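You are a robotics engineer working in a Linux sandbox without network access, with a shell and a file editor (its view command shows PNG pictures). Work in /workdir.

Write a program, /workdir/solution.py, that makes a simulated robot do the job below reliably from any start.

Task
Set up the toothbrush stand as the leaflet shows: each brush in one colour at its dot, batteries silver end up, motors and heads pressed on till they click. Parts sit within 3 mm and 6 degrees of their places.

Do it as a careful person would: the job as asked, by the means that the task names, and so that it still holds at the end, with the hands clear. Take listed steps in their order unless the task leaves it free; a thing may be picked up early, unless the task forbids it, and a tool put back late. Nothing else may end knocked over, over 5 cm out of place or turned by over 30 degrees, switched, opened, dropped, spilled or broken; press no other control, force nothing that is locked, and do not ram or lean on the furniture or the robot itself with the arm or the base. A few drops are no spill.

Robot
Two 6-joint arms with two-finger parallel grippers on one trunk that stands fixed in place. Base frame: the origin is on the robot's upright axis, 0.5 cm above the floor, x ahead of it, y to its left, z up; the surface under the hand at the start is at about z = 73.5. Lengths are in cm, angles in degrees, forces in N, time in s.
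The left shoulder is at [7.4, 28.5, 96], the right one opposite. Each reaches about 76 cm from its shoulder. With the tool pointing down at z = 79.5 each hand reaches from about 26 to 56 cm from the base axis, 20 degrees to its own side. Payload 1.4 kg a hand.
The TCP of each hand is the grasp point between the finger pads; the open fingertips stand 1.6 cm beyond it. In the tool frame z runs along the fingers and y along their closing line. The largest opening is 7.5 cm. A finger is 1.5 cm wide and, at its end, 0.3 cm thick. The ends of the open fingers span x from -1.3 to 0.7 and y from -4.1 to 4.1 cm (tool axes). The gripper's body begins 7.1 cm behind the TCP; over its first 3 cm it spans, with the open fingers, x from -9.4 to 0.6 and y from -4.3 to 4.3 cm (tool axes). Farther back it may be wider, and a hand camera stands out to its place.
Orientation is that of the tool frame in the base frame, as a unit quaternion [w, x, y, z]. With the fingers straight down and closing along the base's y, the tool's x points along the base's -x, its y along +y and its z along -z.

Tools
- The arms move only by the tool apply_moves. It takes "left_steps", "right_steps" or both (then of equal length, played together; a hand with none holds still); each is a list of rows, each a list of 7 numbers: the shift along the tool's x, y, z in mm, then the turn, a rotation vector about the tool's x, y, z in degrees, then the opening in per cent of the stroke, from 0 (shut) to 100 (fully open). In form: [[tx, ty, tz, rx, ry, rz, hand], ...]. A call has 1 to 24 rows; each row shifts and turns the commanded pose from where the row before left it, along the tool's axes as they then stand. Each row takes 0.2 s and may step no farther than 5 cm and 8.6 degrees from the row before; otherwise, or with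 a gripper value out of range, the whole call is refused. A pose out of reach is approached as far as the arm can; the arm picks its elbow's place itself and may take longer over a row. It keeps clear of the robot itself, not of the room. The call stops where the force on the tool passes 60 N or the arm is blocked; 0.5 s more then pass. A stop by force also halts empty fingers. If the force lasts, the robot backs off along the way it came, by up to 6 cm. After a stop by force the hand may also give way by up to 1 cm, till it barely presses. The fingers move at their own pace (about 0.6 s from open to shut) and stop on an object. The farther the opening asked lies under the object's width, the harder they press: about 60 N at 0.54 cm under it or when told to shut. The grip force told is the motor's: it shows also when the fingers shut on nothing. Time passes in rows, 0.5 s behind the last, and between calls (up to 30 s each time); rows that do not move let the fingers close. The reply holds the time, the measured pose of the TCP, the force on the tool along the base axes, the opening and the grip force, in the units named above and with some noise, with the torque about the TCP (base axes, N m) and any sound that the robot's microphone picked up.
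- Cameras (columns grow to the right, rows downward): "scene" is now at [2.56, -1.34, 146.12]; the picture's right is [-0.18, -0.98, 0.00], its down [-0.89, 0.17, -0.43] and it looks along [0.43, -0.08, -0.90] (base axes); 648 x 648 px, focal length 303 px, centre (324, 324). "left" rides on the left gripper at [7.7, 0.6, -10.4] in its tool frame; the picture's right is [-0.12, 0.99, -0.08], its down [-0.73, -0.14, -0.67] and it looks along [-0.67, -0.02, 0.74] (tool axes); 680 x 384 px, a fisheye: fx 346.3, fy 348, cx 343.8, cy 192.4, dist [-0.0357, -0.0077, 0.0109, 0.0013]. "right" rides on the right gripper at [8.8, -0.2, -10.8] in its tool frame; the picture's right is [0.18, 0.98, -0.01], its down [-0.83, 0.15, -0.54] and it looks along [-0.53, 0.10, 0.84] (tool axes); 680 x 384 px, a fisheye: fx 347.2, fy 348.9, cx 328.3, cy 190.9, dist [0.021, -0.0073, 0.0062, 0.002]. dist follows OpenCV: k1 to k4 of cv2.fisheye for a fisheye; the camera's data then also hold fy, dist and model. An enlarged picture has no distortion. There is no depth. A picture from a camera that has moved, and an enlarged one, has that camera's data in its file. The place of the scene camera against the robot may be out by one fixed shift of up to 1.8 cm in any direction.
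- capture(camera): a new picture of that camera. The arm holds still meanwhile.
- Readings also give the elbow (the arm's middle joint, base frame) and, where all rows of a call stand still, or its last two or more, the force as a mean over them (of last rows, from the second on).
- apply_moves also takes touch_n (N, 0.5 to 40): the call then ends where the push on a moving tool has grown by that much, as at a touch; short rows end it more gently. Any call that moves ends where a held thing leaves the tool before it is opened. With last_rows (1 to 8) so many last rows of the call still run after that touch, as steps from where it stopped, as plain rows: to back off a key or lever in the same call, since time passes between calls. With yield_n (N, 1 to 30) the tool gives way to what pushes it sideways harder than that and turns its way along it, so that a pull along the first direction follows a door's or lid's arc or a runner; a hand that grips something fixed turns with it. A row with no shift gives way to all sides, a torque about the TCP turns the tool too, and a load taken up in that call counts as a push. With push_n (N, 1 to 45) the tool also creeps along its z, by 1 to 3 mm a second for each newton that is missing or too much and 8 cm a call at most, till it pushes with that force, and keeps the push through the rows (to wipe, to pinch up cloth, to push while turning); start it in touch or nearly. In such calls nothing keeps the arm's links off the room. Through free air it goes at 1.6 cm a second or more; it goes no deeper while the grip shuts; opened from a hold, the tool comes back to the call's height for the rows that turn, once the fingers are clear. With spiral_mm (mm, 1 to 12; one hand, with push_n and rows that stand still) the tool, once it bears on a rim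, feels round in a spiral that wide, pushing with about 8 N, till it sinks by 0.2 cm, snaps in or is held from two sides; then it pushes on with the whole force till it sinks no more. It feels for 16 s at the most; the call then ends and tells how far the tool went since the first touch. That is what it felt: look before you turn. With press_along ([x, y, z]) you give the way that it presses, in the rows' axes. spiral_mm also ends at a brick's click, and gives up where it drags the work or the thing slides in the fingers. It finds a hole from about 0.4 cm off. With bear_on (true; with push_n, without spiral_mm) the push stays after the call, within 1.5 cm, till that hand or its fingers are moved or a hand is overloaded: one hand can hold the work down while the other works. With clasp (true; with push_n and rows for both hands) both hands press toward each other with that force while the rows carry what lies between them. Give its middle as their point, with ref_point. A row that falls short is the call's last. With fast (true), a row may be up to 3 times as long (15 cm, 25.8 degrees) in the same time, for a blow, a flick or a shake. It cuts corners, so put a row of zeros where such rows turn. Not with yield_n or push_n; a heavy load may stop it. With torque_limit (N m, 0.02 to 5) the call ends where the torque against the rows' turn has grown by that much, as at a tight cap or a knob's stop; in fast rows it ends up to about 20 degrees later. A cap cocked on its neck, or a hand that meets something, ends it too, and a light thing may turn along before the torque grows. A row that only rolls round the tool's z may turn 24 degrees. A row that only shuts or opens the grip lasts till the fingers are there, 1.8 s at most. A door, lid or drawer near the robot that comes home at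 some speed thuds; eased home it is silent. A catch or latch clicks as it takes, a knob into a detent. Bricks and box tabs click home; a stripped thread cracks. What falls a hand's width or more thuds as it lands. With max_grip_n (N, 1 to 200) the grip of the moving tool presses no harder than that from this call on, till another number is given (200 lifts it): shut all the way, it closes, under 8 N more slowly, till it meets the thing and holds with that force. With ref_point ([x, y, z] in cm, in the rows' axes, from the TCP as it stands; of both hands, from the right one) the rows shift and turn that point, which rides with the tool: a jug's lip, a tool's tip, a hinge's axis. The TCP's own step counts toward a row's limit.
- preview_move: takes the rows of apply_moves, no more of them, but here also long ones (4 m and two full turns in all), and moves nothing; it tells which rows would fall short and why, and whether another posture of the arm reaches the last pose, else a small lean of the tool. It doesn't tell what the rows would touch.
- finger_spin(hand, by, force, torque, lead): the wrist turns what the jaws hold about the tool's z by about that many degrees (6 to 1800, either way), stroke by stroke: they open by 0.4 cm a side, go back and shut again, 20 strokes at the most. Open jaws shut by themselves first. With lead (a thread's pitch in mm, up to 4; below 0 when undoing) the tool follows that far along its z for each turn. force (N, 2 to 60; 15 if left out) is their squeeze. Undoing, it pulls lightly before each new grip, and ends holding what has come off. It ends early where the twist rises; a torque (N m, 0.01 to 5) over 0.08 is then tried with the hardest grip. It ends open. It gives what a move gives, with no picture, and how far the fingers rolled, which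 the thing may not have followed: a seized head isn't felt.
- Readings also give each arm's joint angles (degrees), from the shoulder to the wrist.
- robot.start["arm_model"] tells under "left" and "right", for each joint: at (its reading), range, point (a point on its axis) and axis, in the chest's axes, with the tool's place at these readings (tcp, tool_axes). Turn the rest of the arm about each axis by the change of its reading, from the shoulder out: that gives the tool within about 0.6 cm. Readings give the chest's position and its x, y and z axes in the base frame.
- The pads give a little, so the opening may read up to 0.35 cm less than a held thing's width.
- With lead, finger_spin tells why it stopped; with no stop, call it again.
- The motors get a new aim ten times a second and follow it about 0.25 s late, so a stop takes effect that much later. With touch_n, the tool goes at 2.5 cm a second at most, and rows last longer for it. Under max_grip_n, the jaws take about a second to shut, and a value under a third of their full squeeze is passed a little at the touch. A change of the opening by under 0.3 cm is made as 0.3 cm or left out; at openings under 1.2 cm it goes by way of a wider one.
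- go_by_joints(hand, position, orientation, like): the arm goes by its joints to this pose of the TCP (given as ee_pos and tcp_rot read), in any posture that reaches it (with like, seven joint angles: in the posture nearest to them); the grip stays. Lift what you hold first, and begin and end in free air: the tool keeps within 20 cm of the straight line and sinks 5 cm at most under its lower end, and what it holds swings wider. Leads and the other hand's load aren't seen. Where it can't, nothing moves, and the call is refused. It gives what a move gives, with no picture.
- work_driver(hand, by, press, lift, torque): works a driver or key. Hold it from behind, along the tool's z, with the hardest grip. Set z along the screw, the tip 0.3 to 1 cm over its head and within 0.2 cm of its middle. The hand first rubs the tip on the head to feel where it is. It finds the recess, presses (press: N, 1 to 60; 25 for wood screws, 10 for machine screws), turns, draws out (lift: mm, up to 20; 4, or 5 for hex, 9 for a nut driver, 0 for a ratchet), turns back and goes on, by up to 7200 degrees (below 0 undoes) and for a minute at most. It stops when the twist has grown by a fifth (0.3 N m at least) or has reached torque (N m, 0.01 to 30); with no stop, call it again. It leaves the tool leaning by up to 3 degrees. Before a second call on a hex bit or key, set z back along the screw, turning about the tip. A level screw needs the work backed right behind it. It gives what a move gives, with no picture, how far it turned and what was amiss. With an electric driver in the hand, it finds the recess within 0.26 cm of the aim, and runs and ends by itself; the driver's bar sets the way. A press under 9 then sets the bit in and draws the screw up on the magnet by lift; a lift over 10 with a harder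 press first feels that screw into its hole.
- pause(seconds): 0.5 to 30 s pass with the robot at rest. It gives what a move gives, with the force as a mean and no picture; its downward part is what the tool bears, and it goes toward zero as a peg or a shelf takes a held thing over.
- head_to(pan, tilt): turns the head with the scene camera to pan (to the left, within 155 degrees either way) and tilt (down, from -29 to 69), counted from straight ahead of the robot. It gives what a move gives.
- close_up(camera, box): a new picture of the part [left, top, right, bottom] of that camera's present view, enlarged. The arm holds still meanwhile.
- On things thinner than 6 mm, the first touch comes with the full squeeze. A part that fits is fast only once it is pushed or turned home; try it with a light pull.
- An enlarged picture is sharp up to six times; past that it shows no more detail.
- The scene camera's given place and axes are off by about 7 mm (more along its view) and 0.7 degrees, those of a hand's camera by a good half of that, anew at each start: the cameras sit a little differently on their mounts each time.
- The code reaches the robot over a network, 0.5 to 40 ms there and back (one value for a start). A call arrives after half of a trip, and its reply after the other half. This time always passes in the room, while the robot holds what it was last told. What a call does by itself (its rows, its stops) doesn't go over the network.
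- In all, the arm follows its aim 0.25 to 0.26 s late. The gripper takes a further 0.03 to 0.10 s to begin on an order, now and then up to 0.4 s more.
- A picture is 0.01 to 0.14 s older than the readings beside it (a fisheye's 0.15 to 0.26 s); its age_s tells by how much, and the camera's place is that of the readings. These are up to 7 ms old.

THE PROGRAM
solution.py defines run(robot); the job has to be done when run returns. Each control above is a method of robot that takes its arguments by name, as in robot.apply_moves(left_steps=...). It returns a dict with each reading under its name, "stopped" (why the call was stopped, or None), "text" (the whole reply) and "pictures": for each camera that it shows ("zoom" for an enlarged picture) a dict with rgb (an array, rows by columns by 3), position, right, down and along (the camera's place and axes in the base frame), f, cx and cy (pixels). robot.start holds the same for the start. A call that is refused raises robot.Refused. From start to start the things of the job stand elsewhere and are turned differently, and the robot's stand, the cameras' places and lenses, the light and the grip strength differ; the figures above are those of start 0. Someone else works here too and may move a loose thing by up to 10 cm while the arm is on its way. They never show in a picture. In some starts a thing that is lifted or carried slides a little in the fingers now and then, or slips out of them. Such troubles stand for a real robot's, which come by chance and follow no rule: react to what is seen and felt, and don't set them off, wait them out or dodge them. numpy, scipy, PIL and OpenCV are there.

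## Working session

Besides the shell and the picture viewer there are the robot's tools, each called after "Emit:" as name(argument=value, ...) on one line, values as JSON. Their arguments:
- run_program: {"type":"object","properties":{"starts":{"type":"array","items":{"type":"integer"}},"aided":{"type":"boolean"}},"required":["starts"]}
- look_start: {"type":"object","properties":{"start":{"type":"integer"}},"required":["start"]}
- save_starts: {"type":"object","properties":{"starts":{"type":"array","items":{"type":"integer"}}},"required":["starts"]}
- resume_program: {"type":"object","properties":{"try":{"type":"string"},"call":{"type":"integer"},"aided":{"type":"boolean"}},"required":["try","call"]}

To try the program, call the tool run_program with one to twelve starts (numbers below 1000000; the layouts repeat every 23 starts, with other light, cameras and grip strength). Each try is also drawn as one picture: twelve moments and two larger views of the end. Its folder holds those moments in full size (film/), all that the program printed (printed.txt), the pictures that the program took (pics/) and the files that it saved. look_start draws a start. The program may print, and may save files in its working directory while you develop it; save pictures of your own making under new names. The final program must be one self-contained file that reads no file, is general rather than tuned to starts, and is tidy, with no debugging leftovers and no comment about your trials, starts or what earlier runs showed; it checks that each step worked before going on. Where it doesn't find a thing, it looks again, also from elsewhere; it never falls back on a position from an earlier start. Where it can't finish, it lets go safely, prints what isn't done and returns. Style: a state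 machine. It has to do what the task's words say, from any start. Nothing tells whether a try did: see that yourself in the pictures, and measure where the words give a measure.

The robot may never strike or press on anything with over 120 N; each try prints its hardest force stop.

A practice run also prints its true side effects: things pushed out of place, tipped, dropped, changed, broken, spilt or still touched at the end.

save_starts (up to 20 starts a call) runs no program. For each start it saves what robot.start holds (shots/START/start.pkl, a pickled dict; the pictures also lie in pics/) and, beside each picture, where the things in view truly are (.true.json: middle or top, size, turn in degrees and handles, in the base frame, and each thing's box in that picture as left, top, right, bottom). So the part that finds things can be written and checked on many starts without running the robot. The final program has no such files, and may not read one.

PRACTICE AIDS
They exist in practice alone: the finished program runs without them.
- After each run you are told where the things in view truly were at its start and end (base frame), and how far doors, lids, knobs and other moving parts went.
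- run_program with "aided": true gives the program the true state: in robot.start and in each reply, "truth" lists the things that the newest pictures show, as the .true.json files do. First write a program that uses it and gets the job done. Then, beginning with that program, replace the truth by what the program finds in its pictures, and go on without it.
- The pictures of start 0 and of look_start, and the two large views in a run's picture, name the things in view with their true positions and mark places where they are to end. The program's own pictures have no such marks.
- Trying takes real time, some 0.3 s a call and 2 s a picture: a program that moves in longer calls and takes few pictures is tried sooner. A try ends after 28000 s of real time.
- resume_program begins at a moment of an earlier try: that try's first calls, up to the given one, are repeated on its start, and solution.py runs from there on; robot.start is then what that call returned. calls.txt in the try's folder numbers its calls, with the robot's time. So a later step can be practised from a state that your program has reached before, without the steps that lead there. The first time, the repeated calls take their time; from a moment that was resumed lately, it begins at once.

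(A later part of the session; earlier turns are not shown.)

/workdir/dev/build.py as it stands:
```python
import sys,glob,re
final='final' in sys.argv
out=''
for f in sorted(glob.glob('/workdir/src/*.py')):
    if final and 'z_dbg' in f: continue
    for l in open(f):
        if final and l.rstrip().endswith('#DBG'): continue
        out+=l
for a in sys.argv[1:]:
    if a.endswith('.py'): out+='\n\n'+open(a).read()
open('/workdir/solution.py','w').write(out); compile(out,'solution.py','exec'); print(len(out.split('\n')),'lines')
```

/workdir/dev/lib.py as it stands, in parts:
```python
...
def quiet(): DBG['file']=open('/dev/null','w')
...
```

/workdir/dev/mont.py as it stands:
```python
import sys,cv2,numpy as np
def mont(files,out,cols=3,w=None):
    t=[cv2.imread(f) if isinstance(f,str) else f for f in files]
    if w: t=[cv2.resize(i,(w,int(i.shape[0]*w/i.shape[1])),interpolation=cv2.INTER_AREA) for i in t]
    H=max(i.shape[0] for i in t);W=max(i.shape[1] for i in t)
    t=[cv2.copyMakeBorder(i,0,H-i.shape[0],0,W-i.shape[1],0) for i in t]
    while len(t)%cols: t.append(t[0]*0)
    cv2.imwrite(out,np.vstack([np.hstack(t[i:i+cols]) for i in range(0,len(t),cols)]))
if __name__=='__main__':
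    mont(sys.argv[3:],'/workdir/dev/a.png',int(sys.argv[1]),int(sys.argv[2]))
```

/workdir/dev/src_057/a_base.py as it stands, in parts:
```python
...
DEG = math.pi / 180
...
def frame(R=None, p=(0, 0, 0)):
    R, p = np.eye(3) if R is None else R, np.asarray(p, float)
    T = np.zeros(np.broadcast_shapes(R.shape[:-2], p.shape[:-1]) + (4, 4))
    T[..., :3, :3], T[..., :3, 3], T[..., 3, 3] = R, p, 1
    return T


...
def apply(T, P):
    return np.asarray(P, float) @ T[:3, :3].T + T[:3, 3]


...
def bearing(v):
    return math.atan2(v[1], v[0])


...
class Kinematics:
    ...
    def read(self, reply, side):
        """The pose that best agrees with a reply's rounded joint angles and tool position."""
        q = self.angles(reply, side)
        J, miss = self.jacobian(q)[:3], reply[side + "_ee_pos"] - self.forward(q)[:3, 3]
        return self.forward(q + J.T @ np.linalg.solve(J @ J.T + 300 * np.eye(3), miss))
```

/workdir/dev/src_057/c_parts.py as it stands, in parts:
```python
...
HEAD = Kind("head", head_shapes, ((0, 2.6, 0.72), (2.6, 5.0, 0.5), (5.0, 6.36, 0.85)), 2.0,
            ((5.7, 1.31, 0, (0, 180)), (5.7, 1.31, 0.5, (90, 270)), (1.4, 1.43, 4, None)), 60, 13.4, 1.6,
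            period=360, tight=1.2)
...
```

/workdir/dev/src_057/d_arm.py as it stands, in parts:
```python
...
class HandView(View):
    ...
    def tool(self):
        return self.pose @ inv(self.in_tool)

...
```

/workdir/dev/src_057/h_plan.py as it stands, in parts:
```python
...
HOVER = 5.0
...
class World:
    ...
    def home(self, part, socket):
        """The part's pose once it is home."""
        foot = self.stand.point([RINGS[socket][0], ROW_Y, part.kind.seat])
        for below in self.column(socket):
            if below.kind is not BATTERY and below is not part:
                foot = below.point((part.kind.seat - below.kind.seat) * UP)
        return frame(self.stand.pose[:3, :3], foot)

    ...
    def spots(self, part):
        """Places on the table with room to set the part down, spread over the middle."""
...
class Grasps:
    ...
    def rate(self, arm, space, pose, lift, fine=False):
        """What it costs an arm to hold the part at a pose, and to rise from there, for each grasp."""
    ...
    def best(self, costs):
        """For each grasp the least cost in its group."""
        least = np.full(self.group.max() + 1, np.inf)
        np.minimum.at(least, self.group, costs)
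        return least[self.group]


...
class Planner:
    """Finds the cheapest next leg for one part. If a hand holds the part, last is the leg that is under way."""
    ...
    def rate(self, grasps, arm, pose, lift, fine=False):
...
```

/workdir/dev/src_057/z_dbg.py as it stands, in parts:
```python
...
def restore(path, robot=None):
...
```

Emit:
run_program(starts=[1001,1002,1003,1004,1005,1006,1007,1008], aided=true)

```text
start 1001: the program ran to its end; ended at 1923 s after 1187 calls; force stops 0; side effects: none; picture: runs/057_start1001/film.png
truly, at the start (base frame, cm): toothbrush stand middle [35.5, 21.0, 75.1], turned -67.0 degrees; blue brush handle middle [68.9, 45.2, 76.6], turned 147.0 degrees; battery middle [37.6, -11.0, 75.5], turned -124.0 degrees; red brush handle middle [23.0, 40.4, 76.6], turned 55.0 degrees; battery middle [51.1, 23.6, 75.5], turned -15.0 degrees; green brush handle middle [32.8, -25.6, 76.6], turned -138.0 degrees; battery middle [51.9, 4.7, 75.5], turned 112.0 degrees; yellow rinsing beaker middle [30.4, 48.5, 77.3], turned -9.0 degrees; teal toothpaste tube middle [56.1, 43.5, 78.7], turned 2.0 degrees; blue brush motor middle [53.6, 10.9, 76.6], turned -47.0 degrees; blue brush head middle [55.1, -2.8, 77.0], turned -79.0 degrees; red brush motor middle [22.6, 53.5, 74.4], turned -125.0 degrees; red brush head middle [58.1, -11.1, 77.0], turned -49.0 degrees; green brush motor middle [43.0, 44.9, 74.4], turned -30.0 degrees; green brush head middle [55.3, -6.2, 77.0], turned -72.0 degrees; toothbrush leaflet middle [69.8, 20.6, 85.6], turned -76.0 degrees
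truly, at the end (base frame, cm): toothbrush stand middle [35.7, 21.0, 75.1], turned -66.0 degrees; blue brush handle middle [34.2, 25.2, 78.1], turned 123.0 degrees; red brush handle middle [36.4, 20.1, 78.1], turned 67.0 degrees; green brush handle middle [38.7, 15.0, 78.1], turned -116.0 degrees; yellow rinsing beaker middle [31.5, 31.2, 78.8], turned 22.0 degrees; teal toothpaste tube middle [40.8, 10.1, 80.3], turned -65.0 degrees; blue brush motor middle [34.2, 25.2, 84.2], turned -32.0 degrees; blue brush head middle [34.1, 25.1, 89.3], turned -65.0 degrees; red brush motor middle [36.4, 20.1, 84.2], turned -98.0 degrees; red brush head middle [36.3, 20.0, 89.3], turned -66.0 degrees; green brush motor middle [38.7, 15.0, 84.2], turned -96.0 degrees; green brush head middle [38.5, 14.9, 89.3], turned -67.0 degrees; spares holder middle [54.7, -9.2, 74.1], turned -68.0 degrees
truly, parts that move: bathroom door lever turns from 0 (shut) to 40 (open) degrees: -0 at the start, -0 to -0 on the way, -0 at the end
carry: injected drop
carry: injected drop
The stand is set up.

start 1002: the program ran to its end; ended at 1718 s after 1086 calls; force stops 0; side effects: none; picture: runs/057_start1002/film.png
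truly, at the start (base frame, cm): toothbrush stand middle [45.5, 4.6, 75.2], turned -80.0 degrees; blue brush handle middle [46.5, -20.7, 76.6], turned -162.0 degrees; battery middle [40.1, -14.1, 75.6], turned -99.0 degrees; red brush handle middle [31.5, -4.4, 76.6], turned 42.0 degrees; battery middle [39.6, -26.2, 75.6], turned 175.0 degrees; green brush handle middle [46.9, 46.4, 76.6], turned 112.0 degrees; battery middle [49.2, -37.2, 75.6], turned 32.0 degrees; yellow rinsing beaker middle [34.0, 38.9, 77.3], turned -95.0 degrees; teal toothpaste tube middle [69.4, 35.3, 78.8], turned -68.0 degrees; blue brush motor middle [57.1, 18.7, 74.4], turned 82.0 degrees; blue brush head middle [63.1, -20.6, 77.0], turned -91.0 degrees; red brush motor middle [53.7, 31.1, 74.4], turned -12.0 degrees; red brush head middle [61.4, -29.6, 77.0], turned -81.0 degrees; green brush motor middle [60.8, 42.5, 74.4], turned -109.0 degrees; green brush head middle [60.3, -22.2, 77.0], turned -83.0 degrees; spares holder middle [58.9, -23.1, 74.2], turned -101.0 degrees
truly, at the end (base frame, cm): toothbrush stand middle [45.5, 4.6, 75.2], turned -80.0 degrees; blue brush handle middle [45.0, 9.1, 78.2], turned -124.0 degrees; red brush handle middle [46.0, 3.4, 78.2], turned 34.0 degrees; green brush handle middle [47.0, -2.1, 78.2], turned 63.0 degrees; yellow rinsing beaker middle [43.9, 15.5, 78.9], turned 173.0 degrees; teal toothpaste tube middle [47.8, -7.4, 80.4], turned -79.0 degrees; blue brush motor middle [45.0, 9.1, 84.3], turned 55.0 degrees; blue brush head middle [44.9, 9.0, 89.4], turned -80.0 degrees; red brush motor middle [46.0, 3.4, 84.3], turned 130.0 degrees; red brush head middle [45.8, 3.4, 89.4], turned -81.0 degrees; green brush motor middle [47.0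, -2.1, 84.3], turned -130.0 degrees; green brush head middle [46.8, -2.1, 89.4], turned -80.0 degrees; spares holder middle [58.9, -23.1, 74.2], turned -101.0 degrees
carry: injected drop
carry: injected drop
carry: injected drop
The stand is set up.

start 1003: the program ran to its end; ended at 2163 s after 1383 calls; force stops 0; side effects: none; picture: runs/057_start1003/film.png
truly, at the start (base frame, cm): toothbrush stand middle [40.8, 16.8, 76.7], turned -95.0 degrees; blue brush handle middle [39.8, 44.3, 78.1], turned 174.0 degrees; battery middle [51.2, -5.5, 77.1], turned 152.0 degrees; red brush handle middle [58.3, 19.3, 78.1], turned 138.0 degrees; battery middle [46.7, -20.2, 77.1], turned -102.0 degrees; green brush handle middle [30.9, 41.6, 78.1], turned -161.0 degrees; battery middle [45.3, -0.3, 77.1], turned -80.0 degrees; yellow rinsing beaker middle [40.3, -8.4, 78.8], turned -76.0 degrees; teal toothpaste tube middle [51.7, 18.0, 80.2], turned 168.0 degrees; blue brush motor middle [52.4, 34.6, 78.1], turned -78.0 degrees; blue brush head middle [61.1, -10.5, 78.5], turned -110.0 degrees; red brush motor middle [57.4, 48.7, 75.9], turned -118.0 degrees; red brush head middle [60.7, -15.8, 78.5], turned -66.0 degrees; green brush motor middle [34.4, 36.3, 75.9], turned 15.0 degrees; green brush head middle [61.9, -4.4, 78.5], turned -87.0 degrees; bathroom door lever middle [27.2, -66.3, 102.7], turned to -0.0 degrees (shut 0.0, open 40.0)
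truly, at the end (base frame, cm): toothbrush stand middle [40.8, 16.8, 76.7], turned -95.0 degrees; blue brush handle middle [41.3, 21.1, 79.7], turned -127.0 degrees; red brush handle middle [40.9, 15.7, 79.7], turned 120.0 degrees; green brush handle middle [40.4, 10.1, 79.7], turned 21.0 degrees; yellow rinsing beaker middle [41.9, 27.5, 80.3], turned 26.0 degrees; teal toothpaste tube middle [40.0, 4.9, 81.8], turned 85.0 degrees; blue brush motor middle [41.3, 21.1, 85.6], turned -105.0 degrees; blue brush head middle [41.2, 21.1, 90.6], turned -95.0 degrees; red brush motor middle [40.9, 15.7, 85.6], turned 82.0 degrees; red brush head middle [40.8, 15.7, 90.6], turned -96.0 degrees; green brush motor middle [40.4, 10.1, 85.6], turned 155.0 degrees; green brush head middle [40.3, 10.1, 90.6], turned -97.0 degrees; bathroom door lever middle [27.2, -66.3, 102.7], turned to -0.0 degrees (shut 0.0, open 40.0); spares holder middle [60.1, -9.6, 75.7], turned -92.0 degrees
truly, parts that move: bathroom door lever turns from 0 (shut) to 40 (open) degrees: -0 at the start, -0 to -0 on the way, -0 at the end
carry: injected drop
carry: injected drop
approach: the battery isn't where it was
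carry: injected drop
grasp: the tube isn't where it was
grasp: the tube isn't where it was
check: the tube isn't home yet
The stand is set up.

start 1004: the program ran to its end; ended at 1621 s after 1096 calls; force stops 0; side effects: none; picture: runs/057_start1004/film.png
truly, at the start (base frame, cm): toothbrush stand middle [44.7, 0.4, 75.0], turned -100.0 degrees; blue brush handle middle [34.4, -21.9, 76.4], turned 83.0 degrees; battery middle [31.1, -6.8, 75.4], turned 17.0 degrees; red brush handle middle [52.8, 42.2, 76.4], turned 73.0 degrees; battery middle [62.6, -32.3, 75.4], turned -143.0 degrees; green brush handle middle [62.8, 36.4, 76.4], turned -117.0 degrees; battery middle [32.6, -32.3, 75.4], turned -58.0 degrees; yellow rinsing beaker middle [55.5, -0.3, 77.0], turned -27.0 degrees; teal toothpaste tube middle [37.0, -37.7, 78.4], turned -41.0 degrees; blue brush motor middle [58.1, 21.8, 74.3], turned -162.0 degrees; blue brush head middle [57.1, -34.0, 76.7], turned -90.0 degrees; red brush motor middle [46.9, 21.2, 74.3], turned -148.0 degrees; red brush head middle [56.1, -26.4, 76.7], turned -97.0 degrees; green brush motor middle [60.1, 29.1, 74.3], turned -1.0 degrees; green brush head middle [55.7, -29.6, 76.7], turned -74.0 degrees; spares holder middle [53.4, -28.3, 74.0], turned -81.0 degrees
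truly, at the end (base frame, cm): toothbrush stand middle [44.7, 0.4, 75.0], turned -100.0 degrees; blue brush handle middle [45.7, 4.4, 77.8], turned -64.0 degrees; battery middle [43.7, -6.0, 80.0], turned 12.0 degrees; red brush handle middle [44.7, -0.8, 77.8], turned 20.0 degrees; green brush handle middle [43.7, -6.0, 77.8], turned -153.0 degrees; battery middle [45.6, 4.4, 80.0], turned -53.0 degrees; yellow rinsing beaker middle [46.8, 10.5, 78.5], turned -66.0 degrees; teal toothpaste tube middle [42.8, -10.8, 79.9], turned 78.0 degrees; blue brush motor middle [45.7, 4.4, 83.6], turned 60.0 degrees; blue brush head middle [45.5, 4.4, 88.4], turned -101.0 degrees; red brush motor middle [44.7, -0.8, 83.6], turned 69.0 degrees; red brush head middle [44.5, -0.8, 88.4], turned -101.0 degrees; green brush motor middle [43.7, -6.0, 83.6], turned 115.0 degrees; green brush head middle [43.6, -5.9, 88.4], turned -101.0 degrees; spares holder middle [53.4, -28.3, 74.0], turned -81.0 degrees
carry: injected drop
carry: injected drop
The stand is set up.

start 1005: the program ran to its end; ended at 670 s after 405 calls; force stops 0; side effects: brushes cell2 was dropped, not set down; picture: runs/057_start1005/film.png
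truly, at the start (base frame, cm): toothbrush stand middle [45.5, -6.0, 75.1], turned -125.0 degrees; blue brush handle middle [63.9, 30.8, 76.5], turned 3.0 degrees; battery middle [27.3, -30.9, 75.5], turned -57.0 degrees; red brush handle middle [41.7, 34.8, 76.5], turned 68.0 degrees; battery middle [43.4, -49.0, 75.5], turned 26.0 degrees; green brush handle middle [56.0, 34.7, 76.5], turned 89.0 degrees; battery middle [40.6, -23.2, 75.5], turned 52.0 degrees; yellow rinsing beaker middle [31.3, -44.1, 77.2], turned 103.0 degrees; teal toothpaste tube middle [31.5, -24.2, 78.7], turned -17.0 degrees; blue brush motor middle [65.3, 22.3, 74.4], turned 34.0 degrees; blue brush head middle [55.3, -34.9, 76.9], turned -59.0 degrees; red brush motor middle [57.0, 15.7, 74.4], turned 24.0 degrees; red brush head middle [56.1, -38.7, 76.9], turned -91.0 degrees; green brush motor middle [46.2, 23.8, 74.4], turned 76.0 degrees; green brush head middle [53.7, -41.8, 76.9], turned -85.0 degrees; spares holder middle [52.9, -37.4, 74.1], turned -95.0 degrees
truly, at the end (base frame, cm): toothbrush stand middle [45.5, -6.0, 75.1], turned -125.0 degrees; blue brush handle middle [48.2, -2.6, 78.1], turned -28.0 degrees; battery middle [45.1, -7.1, 80.3], turned 68.0 degrees; red brush handle middle [45.1, -7.1, 78.1], turned 52.0 degrees; battery middle [41.9, -11.6, 80.3], turned 135.0 degrees; green brush handle middle [41.9, -11.5, 78.1], turned 83.0 degrees; battery middle [41.0, -14.1, 75.3], turned 56.0 degrees; yellow rinsing beaker middle [31.3, -44.1, 77.2], turned 103.0 degrees; teal toothpaste tube middle [31.5, -24.2, 78.7], turned -17.0 degrees; blue brush motor middle [65.3, 22.3, 74.4], turned 34.0 degrees; blue brush head middle [55.3, -34.9, 76.9], turned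 -59.0 degrees; red brush motor middle [57.0, 15.7, 74.4], turned 24.0 degrees; red brush head middle [56.1, -38.7, 76.9], turned -91.0 degrees; green brush motor middle [46.2, 23.8, 74.4], turned 76.0 degrees; green brush head middle [53.7, -41.8, 76.9], turned -85.0 degrees; spares holder middle [52.9, -37.4, 74.1], turned -95.0 degrees
carry: injected drop
approach: the battery isn't where it was
approach: the battery isn't where it was
Not done: blue motor, blue head, red motor, red head, green motor, green head, battery, tube, beaker

start 1006: the program ran to its end; ended at 1843 s after 1247 calls; force stops 0; side effects: none; picture: runs/057_start1006/film.png
truly, at the start (base frame, cm): toothbrush stand middle [46.9, -22.0, 75.7], turned -100.0 degrees; blue brush handle middle [32.1, -53.7, 77.1], turned -62.0 degrees; battery middle [35.6, -17.0, 76.1], turned -83.0 degrees; red brush handle middle [34.9, -4.4, 77.1], turned -152.0 degrees; battery middle [36.8, -25.2, 76.1], turned -95.0 degrees; green brush handle middle [56.6, 9.0, 77.1], turned 166.0 degrees; battery middle [55.2, -65.6, 76.1], turned 102.0 degrees; yellow rinsing beaker middle [34.9, -44.3, 77.8], turned -47.0 degrees; teal toothpaste tube middle [56.8, -15.0, 79.2], turned -38.0 degrees; blue brush motor middle [65.8, 0.4, 75.0], turned -81.0 degrees; blue brush head middle [51.6, -46.9, 77.5], turned -85.0 degrees; red brush motor middle [59.3, 0.4, 75.0], turned -73.0 degrees; red brush head middle [52.4, -43.5, 77.5], turned -88.0 degrees; green brush motor middle [65.1, 11.9, 75.0], turned 180.0 degrees; green brush head middle [54.1, -50.8, 77.5], turned -104.0 degrees; spares holder middle [50.8, -47.9, 74.8], turned -89.0 degrees
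truly, at the end (base frame, cm): toothbrush stand middle [46.9, -22.0, 75.7], turned -100.0 degrees; blue brush handle middle [47.8, -17.9, 78.6], turned 0.0 degrees; battery middle [46.0, -28.6, 80.8], turned -103.0 degrees; red brush handle middle [46.9, -23.2, 78.6], turned -165.0 degrees; battery middle [46.9, -23.2, 80.8], turned -90.0 degrees; green brush handle middle [45.9, -28.6, 78.6], turned 123.0 degrees; yellow rinsing beaker middle [48.9, -11.6, 79.3], turned -8.0 degrees; teal toothpaste tube middle [45.1, -33.6, 80.7], turned 78.0 degrees; blue brush motor middle [47.8, -17.9, 84.5], turned 120.0 degrees; blue brush head middle [47.6, -17.9, 89.4], turned -100.0 degrees; red brush motor middle [46.9, -23.2, 84.5], turned -7.0 degrees; red brush head middle [46.7, -23.2, 89.5], turned -99.0 degrees; green brush motor middle [45.9, -28.6, 84.5], turned 34.0 degrees; green brush head middle [45.8, -28.5, 89.5], turned -100.0 degrees; spares holder middle [50.8, -47.9, 74.8], turned -89.0 degrees
carry: injected drop
grasp: the fingers don't get around the blue motor
carry: injected drop
carry: injected drop
carry: stopped in row 5 (right hand): the held thing left the tool; the commanded pose is now the measured one
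grasp: the fingers don't get around the beaker
The stand is set up.

start 1007: the program ran to its end; ended at 1744 s after 1145 calls; force stops 0; side effects: brushes paste was dropped, not set down; picture: runs/057_start1007/film.png
truly, at the start (base frame, cm): toothbrush stand middle [36.2, 1.5, 75.7], turned -101.0 degrees; blue brush handle middle [53.0, 31.4, 77.2], turned -139.0 degrees; battery middle [59.5, -28.7, 76.2], turned 65.0 degrees; red brush handle middle [40.7, 30.3, 77.2], turned 42.0 degrees; battery middle [30.0, -27.2, 76.2], turned -176.0 degrees; green brush handle middle [52.0, 19.8, 77.2], turned 90.0 degrees; battery middle [62.9, -31.1, 76.2], turned -139.0 degrees; yellow rinsing beaker middle [47.6, -13.0, 77.9], turned -4.0 degrees; teal toothpaste tube middle [23.9, -7.9, 79.4], turned -24.0 degrees; blue brush motor middle [47.2, 37.9, 75.0], turned 131.0 degrees; blue brush head middle [45.5, -35.6, 77.6], turned -97.0 degrees; red brush motor middle [57.5, 11.3, 75.0], turned -143.0 degrees; red brush head middle [44.1, -26.7, 77.6], turned -93.0 degrees; green brush motor middle [43.2, 22.0, 75.0], turned 178.0 degrees; green brush head middle [46.9, -32.9, 77.6], turned -82.0 degrees; spares holder middle [43.9, -31.5, 74.8], turned -92.0 degrees
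truly, at the end (base frame, cm): toothbrush stand middle [36.2, 1.5, 75.7], turned -101.0 degrees; blue brush handle middle [37.3, 5.8, 78.8], turned -27.0 degrees; red brush handle middle [36.2, 0.3, 78.8], turned -12.0 degrees; green brush handle middle [35.2, -5.3, 78.8], turned 96.0 degrees; yellow rinsing beaker middle [38.6, 12.2, 79.5], turned 26.0 degrees; teal toothpaste tube middle [34.2, -10.3, 80.9], turned -103.0 degrees; blue brush motor middle [37.3, 5.8, 84.9], turned 49.0 degrees; blue brush head middle [37.2, 5.8, 89.9], turned -101.0 degrees; red brush motor middle [36.2, 0.3, 84.9], turned -113.0 degrees; red brush head middle [36.0, 0.3, 89.9], turned -101.0 degrees; green brush motor middle [35.2, -5.3, 84.9], turned 48.0 degrees; green brush head middle [35.0, -5.2, 89.9], turned -101.0 degrees; spares holder middle [43.9, -31.5, 74.8], turned -92.0 degrees
carry: injected drop
carry: injected drop
carry: injected drop
check: the tube isn't home yet
The stand is set up.

start 1008: the program ran to its end; ended at 1289 s after 762 calls; force stops 0; side effects: none; picture: runs/057_start1008/film.png
truly, at the start (base frame, cm): toothbrush stand middle [34.7, -7.1, 75.3], turned -79.0 degrees; blue brush handle middle [45.0, 12.0, 76.8], turned 173.0 degrees; battery middle [34.3, -45.6, 75.7], turned 170.0 degrees; red brush handle middle [33.4, 36.6, 76.8], turned -25.0 degrees; battery middle [53.6, -53.6, 75.7], turned 103.0 degrees; green brush handle middle [52.6, -9.8, 76.8], turned 34.0 degrees; battery middle [46.2, -23.3, 75.7], turned -126.0 degrees; yellow rinsing beaker middle [44.9, -45.2, 77.5], turned -102.0 degrees; teal toothpaste tube middle [58.6, -46.1, 79.0], turned 125.0 degrees; blue brush motor middle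 [43.5, 25.0, 76.8], turned -62.0 degrees; blue brush head middle [54.1, -28.9, 77.2], turned -83.0 degrees; red brush motor middle [30.7, 15.8, 74.6], turned -52.0 degrees; red brush head middle [56.6, -31.6, 77.2], turned -96.0 degrees; green brush motor middle [37.5, 26.4, 74.6], turned 62.0 degrees; green brush head middle [55.2, -37.2, 77.2], turned -51.0 degrees; toothbrush leaflet middle [66.8, 1.4, 85.9], turned -83.0 degrees
truly, at the end (base frame, cm): toothbrush stand middle [34.7, -7.1, 75.3], turned -79.0 degrees; blue brush handle middle [34.1, -2.7, 78.4], turned 161.0 degrees; red brush handle middle [35.2, -8.3, 78.4], turned -104.0 degrees; battery middle [34.1, -2.7, 80.7], turned 166.0 degrees; green brush handle middle [36.3, -13.8, 78.4], turned 42.0 degrees; yellow rinsing beaker middle [44.9, -45.2, 77.5], turned -102.0 degrees; teal toothpaste tube middle [58.6, -46.1, 79.0], turned 125.0 degrees; blue brush motor middle [34.1, -2.7, 84.5], turned -102.0 degrees; blue brush head middle [44.2, -1.4, 74.0], turned -66.0 degrees; red brush motor middle [35.2, -8.3, 84.5], turned -44.0 degrees; red brush head middle [35.0, -8.3, 89.6], turned -80.0 degrees; green brush motor middle [36.3, -13.8, 84.5], turned 129.0 degrees; green brush head middle [36.1, -13.8, 89.6], turned -79.0 degrees; spares holder middle [53.0, -34.6, 74.3], turned -81.0 degrees
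carry: injected drop
carry: injected drop
Not done: blue head, tube, beaker
```

```bash
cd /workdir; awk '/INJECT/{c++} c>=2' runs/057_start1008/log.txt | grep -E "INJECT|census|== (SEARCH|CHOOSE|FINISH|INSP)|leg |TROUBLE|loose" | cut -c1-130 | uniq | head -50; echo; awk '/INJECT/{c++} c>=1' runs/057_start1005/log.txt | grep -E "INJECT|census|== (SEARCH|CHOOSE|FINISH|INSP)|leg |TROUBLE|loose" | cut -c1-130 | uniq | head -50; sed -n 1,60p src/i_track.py
```

```text
[617] INJECT drop blue head [39.84 -6.48 90.76]
[619] TROUBLE injected drop
[623] == CHOOSE blue head t=967 real=925 MB=236/275
[623] == SEARCH blue head t=967 real=925 MB=236/275
[633] census blue head 0.58 [44.38 -1.66 73.89] False True
[633] == CHOOSE blue head t=988 real=936 MB=236/275
[633] leg blue head left cost 23.85 g -90.00 1.10 skew 0.00 None [31.9  16.03 73.91]
[640] loose blue head 0.87 0.81 [-0.07  0.25 -0.02 87.33 42.66 -4.83]
[640] == CHOOSE blue head t=1032 real=988 MB=237/275
[640] leg red head right cost 2.68 g 5.00 0.30 skew 0.00 1 [35.4 -8.4 86.4]
[647] loose red head 0.85 0.90 [ -0.34  -0.05  -0.04   0.16  -0.13 -95.02]
[647] == CHOOSE red head t=1077 real=1038 MB=237/275
[647] leg red head right cost 1.03 g 5.00 0.30 skew 0.00 1 [35.4 -8.4 86.4]
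[650] loose red head 0.83 0.97 [ 0.07  0.1   0.16  0.34 -0.22  0.07]
[656] loose red head 0.84 1.00 [-0.19 -0.3  -0.1  -0.21  0.24 -0.06]
[700] == CHOOSE red head t=1141 real=1131 MB=237/275
[700] leg green head right cost 1.54 g 5.00 0.30 skew 0.00 2 [ 36.45 -13.95  86.4 ]
[706] loose green head 0.87 0.94 [ -0.11   0.41   0.02   0.46  -0.28 -50.42]
[706] == CHOOSE green head t=1184 real=1180 MB=237/275
[706] leg green head right cost 1.59 g 10.00 0.30 skew 0.00 2 [ 36.45 -13.95  86.4 ]
[709] loose green head 0.89 0.97 [-0.05 -0.19  0.06 -0.22  0.03 -0.29]
[716] loose green head 0.89 0.89 [-0.04  0.04  0.05 -0.12 -0.01  0.07]
[757] == CHOOSE green head t=1246 real=1270 MB=237/275
[757] == CHOOSE green head t=1246 real=1358 MB=237/275
[757] == CHOOSE green head t=1246 real=1449 MB=237/275
[757] == CHOOSE green head t=1246 real=1537 MB=237/275
[757] == CHOOSE green head t=1246 real=1630 MB=237/275
[757] == FINISH green head t=1246 real=1720 MB=237/275

[228] INJECT drop battery [ 42.03 -13.9   85.8 ]
[230] TROUBLE injected drop
[234] == CHOOSE battery t=391 real=360 MB=244/278
[234] == SEARCH battery t=391 real=360 MB=244/278
[243] census battery 0.18 [21.58 -6.28 75.57] True True
[247] census battery 0.18 [21.58 -6.28 75.57] True True
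[251] census battery 0.17 [ 17.27 -12.64  75.56] True True
[251] == CHOOSE battery t=416 real=377 MB=264/278
[251] leg battery right cost 3.95 g -35.00 1.10 skew 0.00 2 [ 41.75 -11.52  79.19]
[254] loose battery 0.48 0.57 [ 1.58  0.15 -0.    0.37  0.09  0.61]
[254] TROUBLE the battery isn't where it was
[257] == CHOOSE battery t=427 real=383 MB=238/278
[257] == SEARCH battery t=427 real=383 MB=238/278
[285] census battery 0.46 [ 50.97 -32.81  75.56] True True
[289] census battery 0.46 [ 50.97 -32.81  75.56] True True
[294] census battery 0.46 [ 50.97 -32.81  75.56] True True
[294] == CHOOSE battery t=500 real=424 MB=282/282
[294] leg battery right cost 1.00 g 10.00 1.10 skew 0.00 2 [ 41.75 -11.52  79.19]
[298] loose battery 0.72 0.83 [-0.18  0.03 -0.01  0.06 -0.16 -0.12]
[302] loose battery 0.88 0.88 [ 0.07  0.04  0.07  0.14 -0.13  0.05]
[332] == CHOOSE battery t=552 real=475 MB=269/308
[332] leg battery right cost 1.93 g 10.00 1.10 skew 0.00 1 [44.91 -7.   79.19]
[339] loose battery 0.70 0.88 [ 0.17 -0.08 -0.07  0.05 -0.29  0.28]
[343] loose battery 0.74 0.89 [ 0.07  0.01  0.05  0.05 -0.09  0.49]
[377] == CHOOSE battery t=613 real=532 MB=227/308
[377] leg battery right cost 2.34 g 20.00 1.10 skew 0.00 0 [48.07 -2.48 79.19]
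[382] loose battery 0.24 0.33 [-1.91 -0.87  0.12  0.06  0.04 -0.2 ]
[382] TROUBLE the battery isn't where it was
[385] == CHOOSE battery t=628 real=540 MB=239/308
[385] == SEARCH battery t=628 real=540 MB=239/308
[394] census battery 0.19 [ 16.13 -28.43  75.58] True True
[398] census battery 0.17 [ 14.54 -28.77  73.81] False True
[403] census battery 0.17 [ 14.54 -28.77  73.81] False True
[403] == CHOOSE battery t=661 real=560 MB=264/308
[403] == CHOOSE battery t=661 real=561 MB=241/308
[403] == CHOOSE battery t=661 real=562 MB=241/308
[403] == CHOOSE battery t=661 real=563 MB=241/308
[403] == CHOOSE battery t=661 real=564 MB=241/308
[403] == FINISH battery t=661 real=565 MB=241/308


# ------------------------------------------------ following parts close up

def trust(view, point):
    """The information that a view gives on a point. Along the line of sight there is only the apparent size to go by."""
    line = point - view.eye
    return np.linalg.inv(view.error ** 2 * np.eye(3) + 0.02 ** 2 * np.outer(line, line))


def best_fit(views, part, others, poses, information, reach, keep=2, prior=None):
    """Fits the part from the most likely of some poses, and leaves it at the best fit. Returns its share of edges."""
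    def promise(view):
        k = max(1, round(0.35 * reach / view.pixel_size(part.middle)))
        return best_shift([Outline(view, part, others, 2.0 * k, 0.8 * k)], k, k)[1]

    scores, fits = [], []
    for part.pose in poses:
        scores.append(sum(map(promise, views)) if len(poses) > keep else 0)
    for i in np.argsort(scores)[-keep:]:
        part.pose = poses[i]
        fit = Fit().loosen(part, information(part), prior)
        for view in map(copy.copy, views):
            fit.loosen(view, block_diag(trust(view, part.middle), 1e9 * np.eye(3))).watch([view], [part], others)
        fits.append((fit.solve(narrowing(views[0], part.middle, reach)).share(part), part.pose))
    share, part.pose = max(fits, key=lambda found: found[0])
    return share


def aimed(view, part, others, reach, level):
    """The part's pose, shifted by up to reach (cm) so that its outline falls on edges of the picture."""
    pixels = reach / view.pixel_size(part.middle)
    k = math.ceil(pixels / 24)
    shift = best_shift([Outline(view, part, others, 4 + k, 0.8 * k)], pixels, k)[0]
    return slid(part, view.eye, view.rays(view.project(part.middle) + shift), level)


def track_loose(view, part, others, reach=2.4):
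    """Fits a part that rests on the table to a view, within reach (cm) of where it was. Tells whether it is there."""
    def patch():
        return Patch(view, part.colour, part.point(part.kind.patch * UP), 2.1 * part.kind.length)

    def fitted(pose, doubt):
        part.pose = pose
        poses = [pose, aimed(view, part, others, reach, 10 * reach ** 2)]
        patch().lay(part, round(5 * reach))
        share = best_fit([view], part, others, [*poses, part.pose], lambda p: resting(p, 0.5, 0.25), 0.35, 3)
        if part.kind.period and reach > 1:
            turns = frame(about(2, np.arange(0, part.kind.period, 10) * DEG - part.kind.period * DEG / 2))
            share = best_fit([view], part, others, part.pose @ turns, lambda p: resting(p, 0.5, 0.25), 0.3, 6)
        return share - doubt, part.pose

    before, end_for_end = part.pose, part.swung(math.pi, part.kind.patch)
    fits = [fitted(before, 0)]
    if fits[0][0] < 0.6 and reach < 1:
        part.pose = before
        return track_loose(view, part, others)
    if fits[0][0] < 0.88 and reach > 1 and not part.upright:
        fits.append(fitted(end_for_end, 0.1))
        log('ends', fits[0][0], fits[1][0] + 0.1)  #DBG
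```

```bash
cd /workdir && cat > dev/t133.py <<'EOF'
exec(open('/workdir/dev/lib.py').read())
quiet()
job=restore('/workdir/runs/057_start1008/ck/ck_757.pkl'); w=job.world
part=next(p for p in w.parts if p.kind is HEAD and p.colour=='blue')
print(part.pose,w.table,part.scale,'leaflet',w.leaflet[0].pose[:3,3],bearing(w.leaflet[0].pose[:3,0])/DEG)
t=time.time(); pl=Planner(w,part,job.arms,job.leg); print(time.time()-t,pl.skew/DEG)
ev=pl.every
for arm,take in pl.takes.items():
    print(arm.side,np.isfinite(take).sum())
    for i in np.argsort(take)[:200:8]:
        if np.isfinite(take[i]):
            T=pl.first.tool[i]; print('  %.1f'%take[i],'grip',apply(T,pl.first.pinch[i]),pl.first.pinch[i],'g %.0f'%(math.atan2(-T[2,0],-T[2,2])/DEG),'z',(part.pose@T)[:3,2])
spot=w.spots(part)[0]
for name,pose in (('upright',frame(p=spot)),('home',w.home(part,0))):
  for arm in job.arms:
    r=ev.best(pl.rate(ev,arm,pose,HOVER,name=='home'))
    ok=np.isfinite(r); g=np.degrees(np.arctan2(-ev.tool[:,2,0],-ev.tool[:,2,2])); h=np.array([apply(T,p)[2] for T,p in zip(ev.tool,ev.pinch)])
    print(name,arm.side,[(hh,g[ok&(abs(h-hh)<.5)].min(),g[ok&(abs(h-hh)<.5)].max()) for hh in (1.4,5.5) if (ok&(abs(h-hh)<.5)).any()])
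EOF
python3 dev/t133.py; for s in 1002 1004 1006; do grep -A14 -E "INJECT drop .*head" runs/057_start$s/log.txt | grep -E "INJECT|census|leg " | cut -c1-120; done
```

```text
[[-0.39  0.08  0.92 41.52]
 [ 0.91 -0.1   0.4  -2.83]
 [ 0.12  0.99 -0.04 73.88]
 [ 0.    0.    0.    1.  ]] 73.19263384313714 0.9856091633915689 leaflet [58.78  0.02 73.19] 7.0
0.2899899482727051 20.0
left 6
  10.5 grip [0.   0.   1.38] [0.   0.   1.35] g 75 z [-0.25 -0.16 -0.95]
right 0
upright left [(1.4, np.float64(-40.0), np.float64(50.0)), (5.5, np.float64(-59.99999999999997), np.float64(65.0))]
upright right [(1.4, np.float64(-40.0), np.float64(50.0)), (5.5, np.float64(15.000000000000014), np.float64(65.0))]
home left [(1.4, np.float64(-80.0), np.float64(90.00000000000001)), (5.5, np.float64(-75.00000000000001), np.float64(90.00000000000001))]
home right [(1.4, np.float64(-65.00000000000001), np.float64(85.00000000000001)), (5.5, np.float64(-24.99999999999999), np.float64(85.00000000000001))]
[753] INJECT drop red head [ 60.46 -29.01  81.47]
[769] census red head 0.25 [ 60.49 -29.07  77.37] True True
[769] leg red head right cost 8.62 g 25.00 0.30 skew 0.00 None [32.    4.   73.48]
[722] INJECT drop blue head [ 57.84 -33.56  82.56]
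[738] census blue head 0.54 [ 58.01 -33.49  76.88] True True
[738] leg blue head right cost 9.22 g 15.00 0.30 skew 0.00 None [ 34.  -14.   73.2]
[741] leg blue head right cost 6.48 g 30.00 0.30 skew 0.00 0 [45.76  4.71 85.6 ]
[760] INJECT drop blue head [ 50.81 -47.18  79.7 ]
[775] census blue head 0.15 [ 50.94 -47.33  77.77] True True
[775] leg blue head right cost 2.17 g 10.00 0.30 skew 0.00 0 [ 46.83 -18.18  86.68]
[779] leg blue head right cost 4.65 g -5.00 0.30 skew 0.00 0 [ 46.83 -18.18  86.68]
```

```bash
cd /workdir && python3 dev/build.py final && python3 dev/tidy.py; grep -n "DBG\|dbg" solution.py | head; wc solution.py src/*.py; diff <(cat dev/final_054.py) solution.py
```

```text
2946 lines
always given oval count
always given outlooks asides
always given __init__ pose
always given __init__ others
always given __init__ spacing
always given __init__ side
never given __init__ clear
always given line pace
always given dip within
always given __init__ focus
always given __init__ other
long []
['    return np.log(light + 0.004) / 2.2']
  2945  19113 150188 solution.py
   218   1149   8097 src/a_base.py
   432   2848  21714 src/b_vision.py
   201   1390   9682 src/c_parts.py
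   356   2252  18648 src/d_arm.py
   194   1305  10138 src/e_space.py
   147    958   7800 src/f_see.py
   246   1763  13718 src/g_find.py
   323   2302  17947 src/h_plan.py
   160   1186   8850 src/i_track.py
   710   4351  37157 src/k_job.py
   129    603   5217 src/z_dbg.py
  6061  39220 309156 total
2258a2259,2260
> SEARCH_SPOTS = np.array([*itertools.product((20, 42, 64), range(-50, 51, 25)),      # in front of the robot
>                          *itertools.product((15, 40), (-75, 75)), (0, -58), (0, 58)])    # and beside it
2650c2652
<         grid = [np.array(spot) + chance.uniform(-5, 5, 2) for spot in itertools.product((20, 42, 64), range(-50, 51, 25))]
---
>         grid = list(SEARCH_SPOTS + chance.uniform(-5, 5, SEARCH_SPOTS.shape))
2655c2657
<         while spots and len(views) < 30:
---
>         while spots and len(views) < 36:
2665a2668
>                      - 6 * space.hides(point + 3 * UP, point + lines)
```

```bash
cd /workdir; cat dev/p41.py; cat dev/ed.py
```

```text
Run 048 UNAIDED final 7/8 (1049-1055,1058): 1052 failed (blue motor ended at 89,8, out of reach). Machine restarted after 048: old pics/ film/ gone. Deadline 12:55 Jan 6
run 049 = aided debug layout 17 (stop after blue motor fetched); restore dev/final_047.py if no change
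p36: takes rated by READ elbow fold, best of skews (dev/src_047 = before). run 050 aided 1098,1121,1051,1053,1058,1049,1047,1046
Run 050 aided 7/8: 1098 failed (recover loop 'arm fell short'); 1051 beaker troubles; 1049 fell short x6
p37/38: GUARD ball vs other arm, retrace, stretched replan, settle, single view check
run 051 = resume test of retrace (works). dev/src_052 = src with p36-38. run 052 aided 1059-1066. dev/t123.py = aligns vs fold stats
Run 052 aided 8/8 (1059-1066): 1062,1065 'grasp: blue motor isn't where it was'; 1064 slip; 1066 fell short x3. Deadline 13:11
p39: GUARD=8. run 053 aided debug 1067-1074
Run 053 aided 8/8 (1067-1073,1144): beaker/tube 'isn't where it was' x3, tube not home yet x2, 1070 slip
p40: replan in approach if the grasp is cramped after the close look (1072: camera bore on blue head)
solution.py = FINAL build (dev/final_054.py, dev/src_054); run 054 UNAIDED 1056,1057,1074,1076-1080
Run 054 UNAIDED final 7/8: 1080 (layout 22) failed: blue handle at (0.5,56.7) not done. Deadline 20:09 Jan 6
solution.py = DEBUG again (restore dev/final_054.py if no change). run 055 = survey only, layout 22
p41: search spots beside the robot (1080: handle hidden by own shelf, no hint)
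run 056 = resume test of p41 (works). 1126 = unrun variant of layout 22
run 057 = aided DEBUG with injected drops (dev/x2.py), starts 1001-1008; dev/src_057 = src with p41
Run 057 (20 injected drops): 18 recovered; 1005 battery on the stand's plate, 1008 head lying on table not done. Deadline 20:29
import sys; sys.path.insert(0,'/workdir/dev')
from ed import *
sub('k_', '''
# Where a part that met the rim''', '''SEARCH_SPOTS = np.array([*itertools.product((20, 42, 64), range(-50, 51, 25)),      # in front of the robot
                         *itertools.product((15, 40), (-75, 75)), (0, -58), (0, 58)])    # and beside it

# Where a part that met the rim''',
'''        grid = [np.array(spot) + chance.uniform(-5, 5, 2) for spot in itertools.product((20, 42, 64), range(-50, 51, 25))]
''','''        grid = list(SEARCH_SPOTS + chance.uniform(-5, 5, SEARCH_SPOTS.shape))
''',
"len(views) < 30:", "len(views) < 36:",
'''                     + chance.uniform(0, 2 * max([p.sought for p in missing] + [1]), len(q)))
''','''                     - 6 * space.hides(point + 3 * UP, point + lines)
                     + chance.uniform(0, 2 * max([p.sought for p in missing] + [1]), len(q)))
''')
def sub(f,*pairs):
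    import glob
    p=glob.glob('/workdir/src/%s*.py'%f)[0]; s=open(p).read()
    for a,b in zip(pairs[::2],pairs[1::2]):
        assert s.count(a)==1,(s.count(a),a)
        s=s.replace(a,b)
    open(p,'w').write(s)
def block(f,start,end,new):
    import glob
    p=glob.glob('/workdir/src/%s*.py'%f)[0]; s=open(p).read()
    assert s.count(start)==1,(s.count(start),start)
    a=s.index(start); b=s.index(end,a+len(start)) if end else len(s)
    open(p,'w').write(s[:a]+new+s[b:])
```

```bash
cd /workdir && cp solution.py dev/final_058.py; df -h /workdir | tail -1
```

```text
/dev/vda        252G   26G   56G  32% /
```

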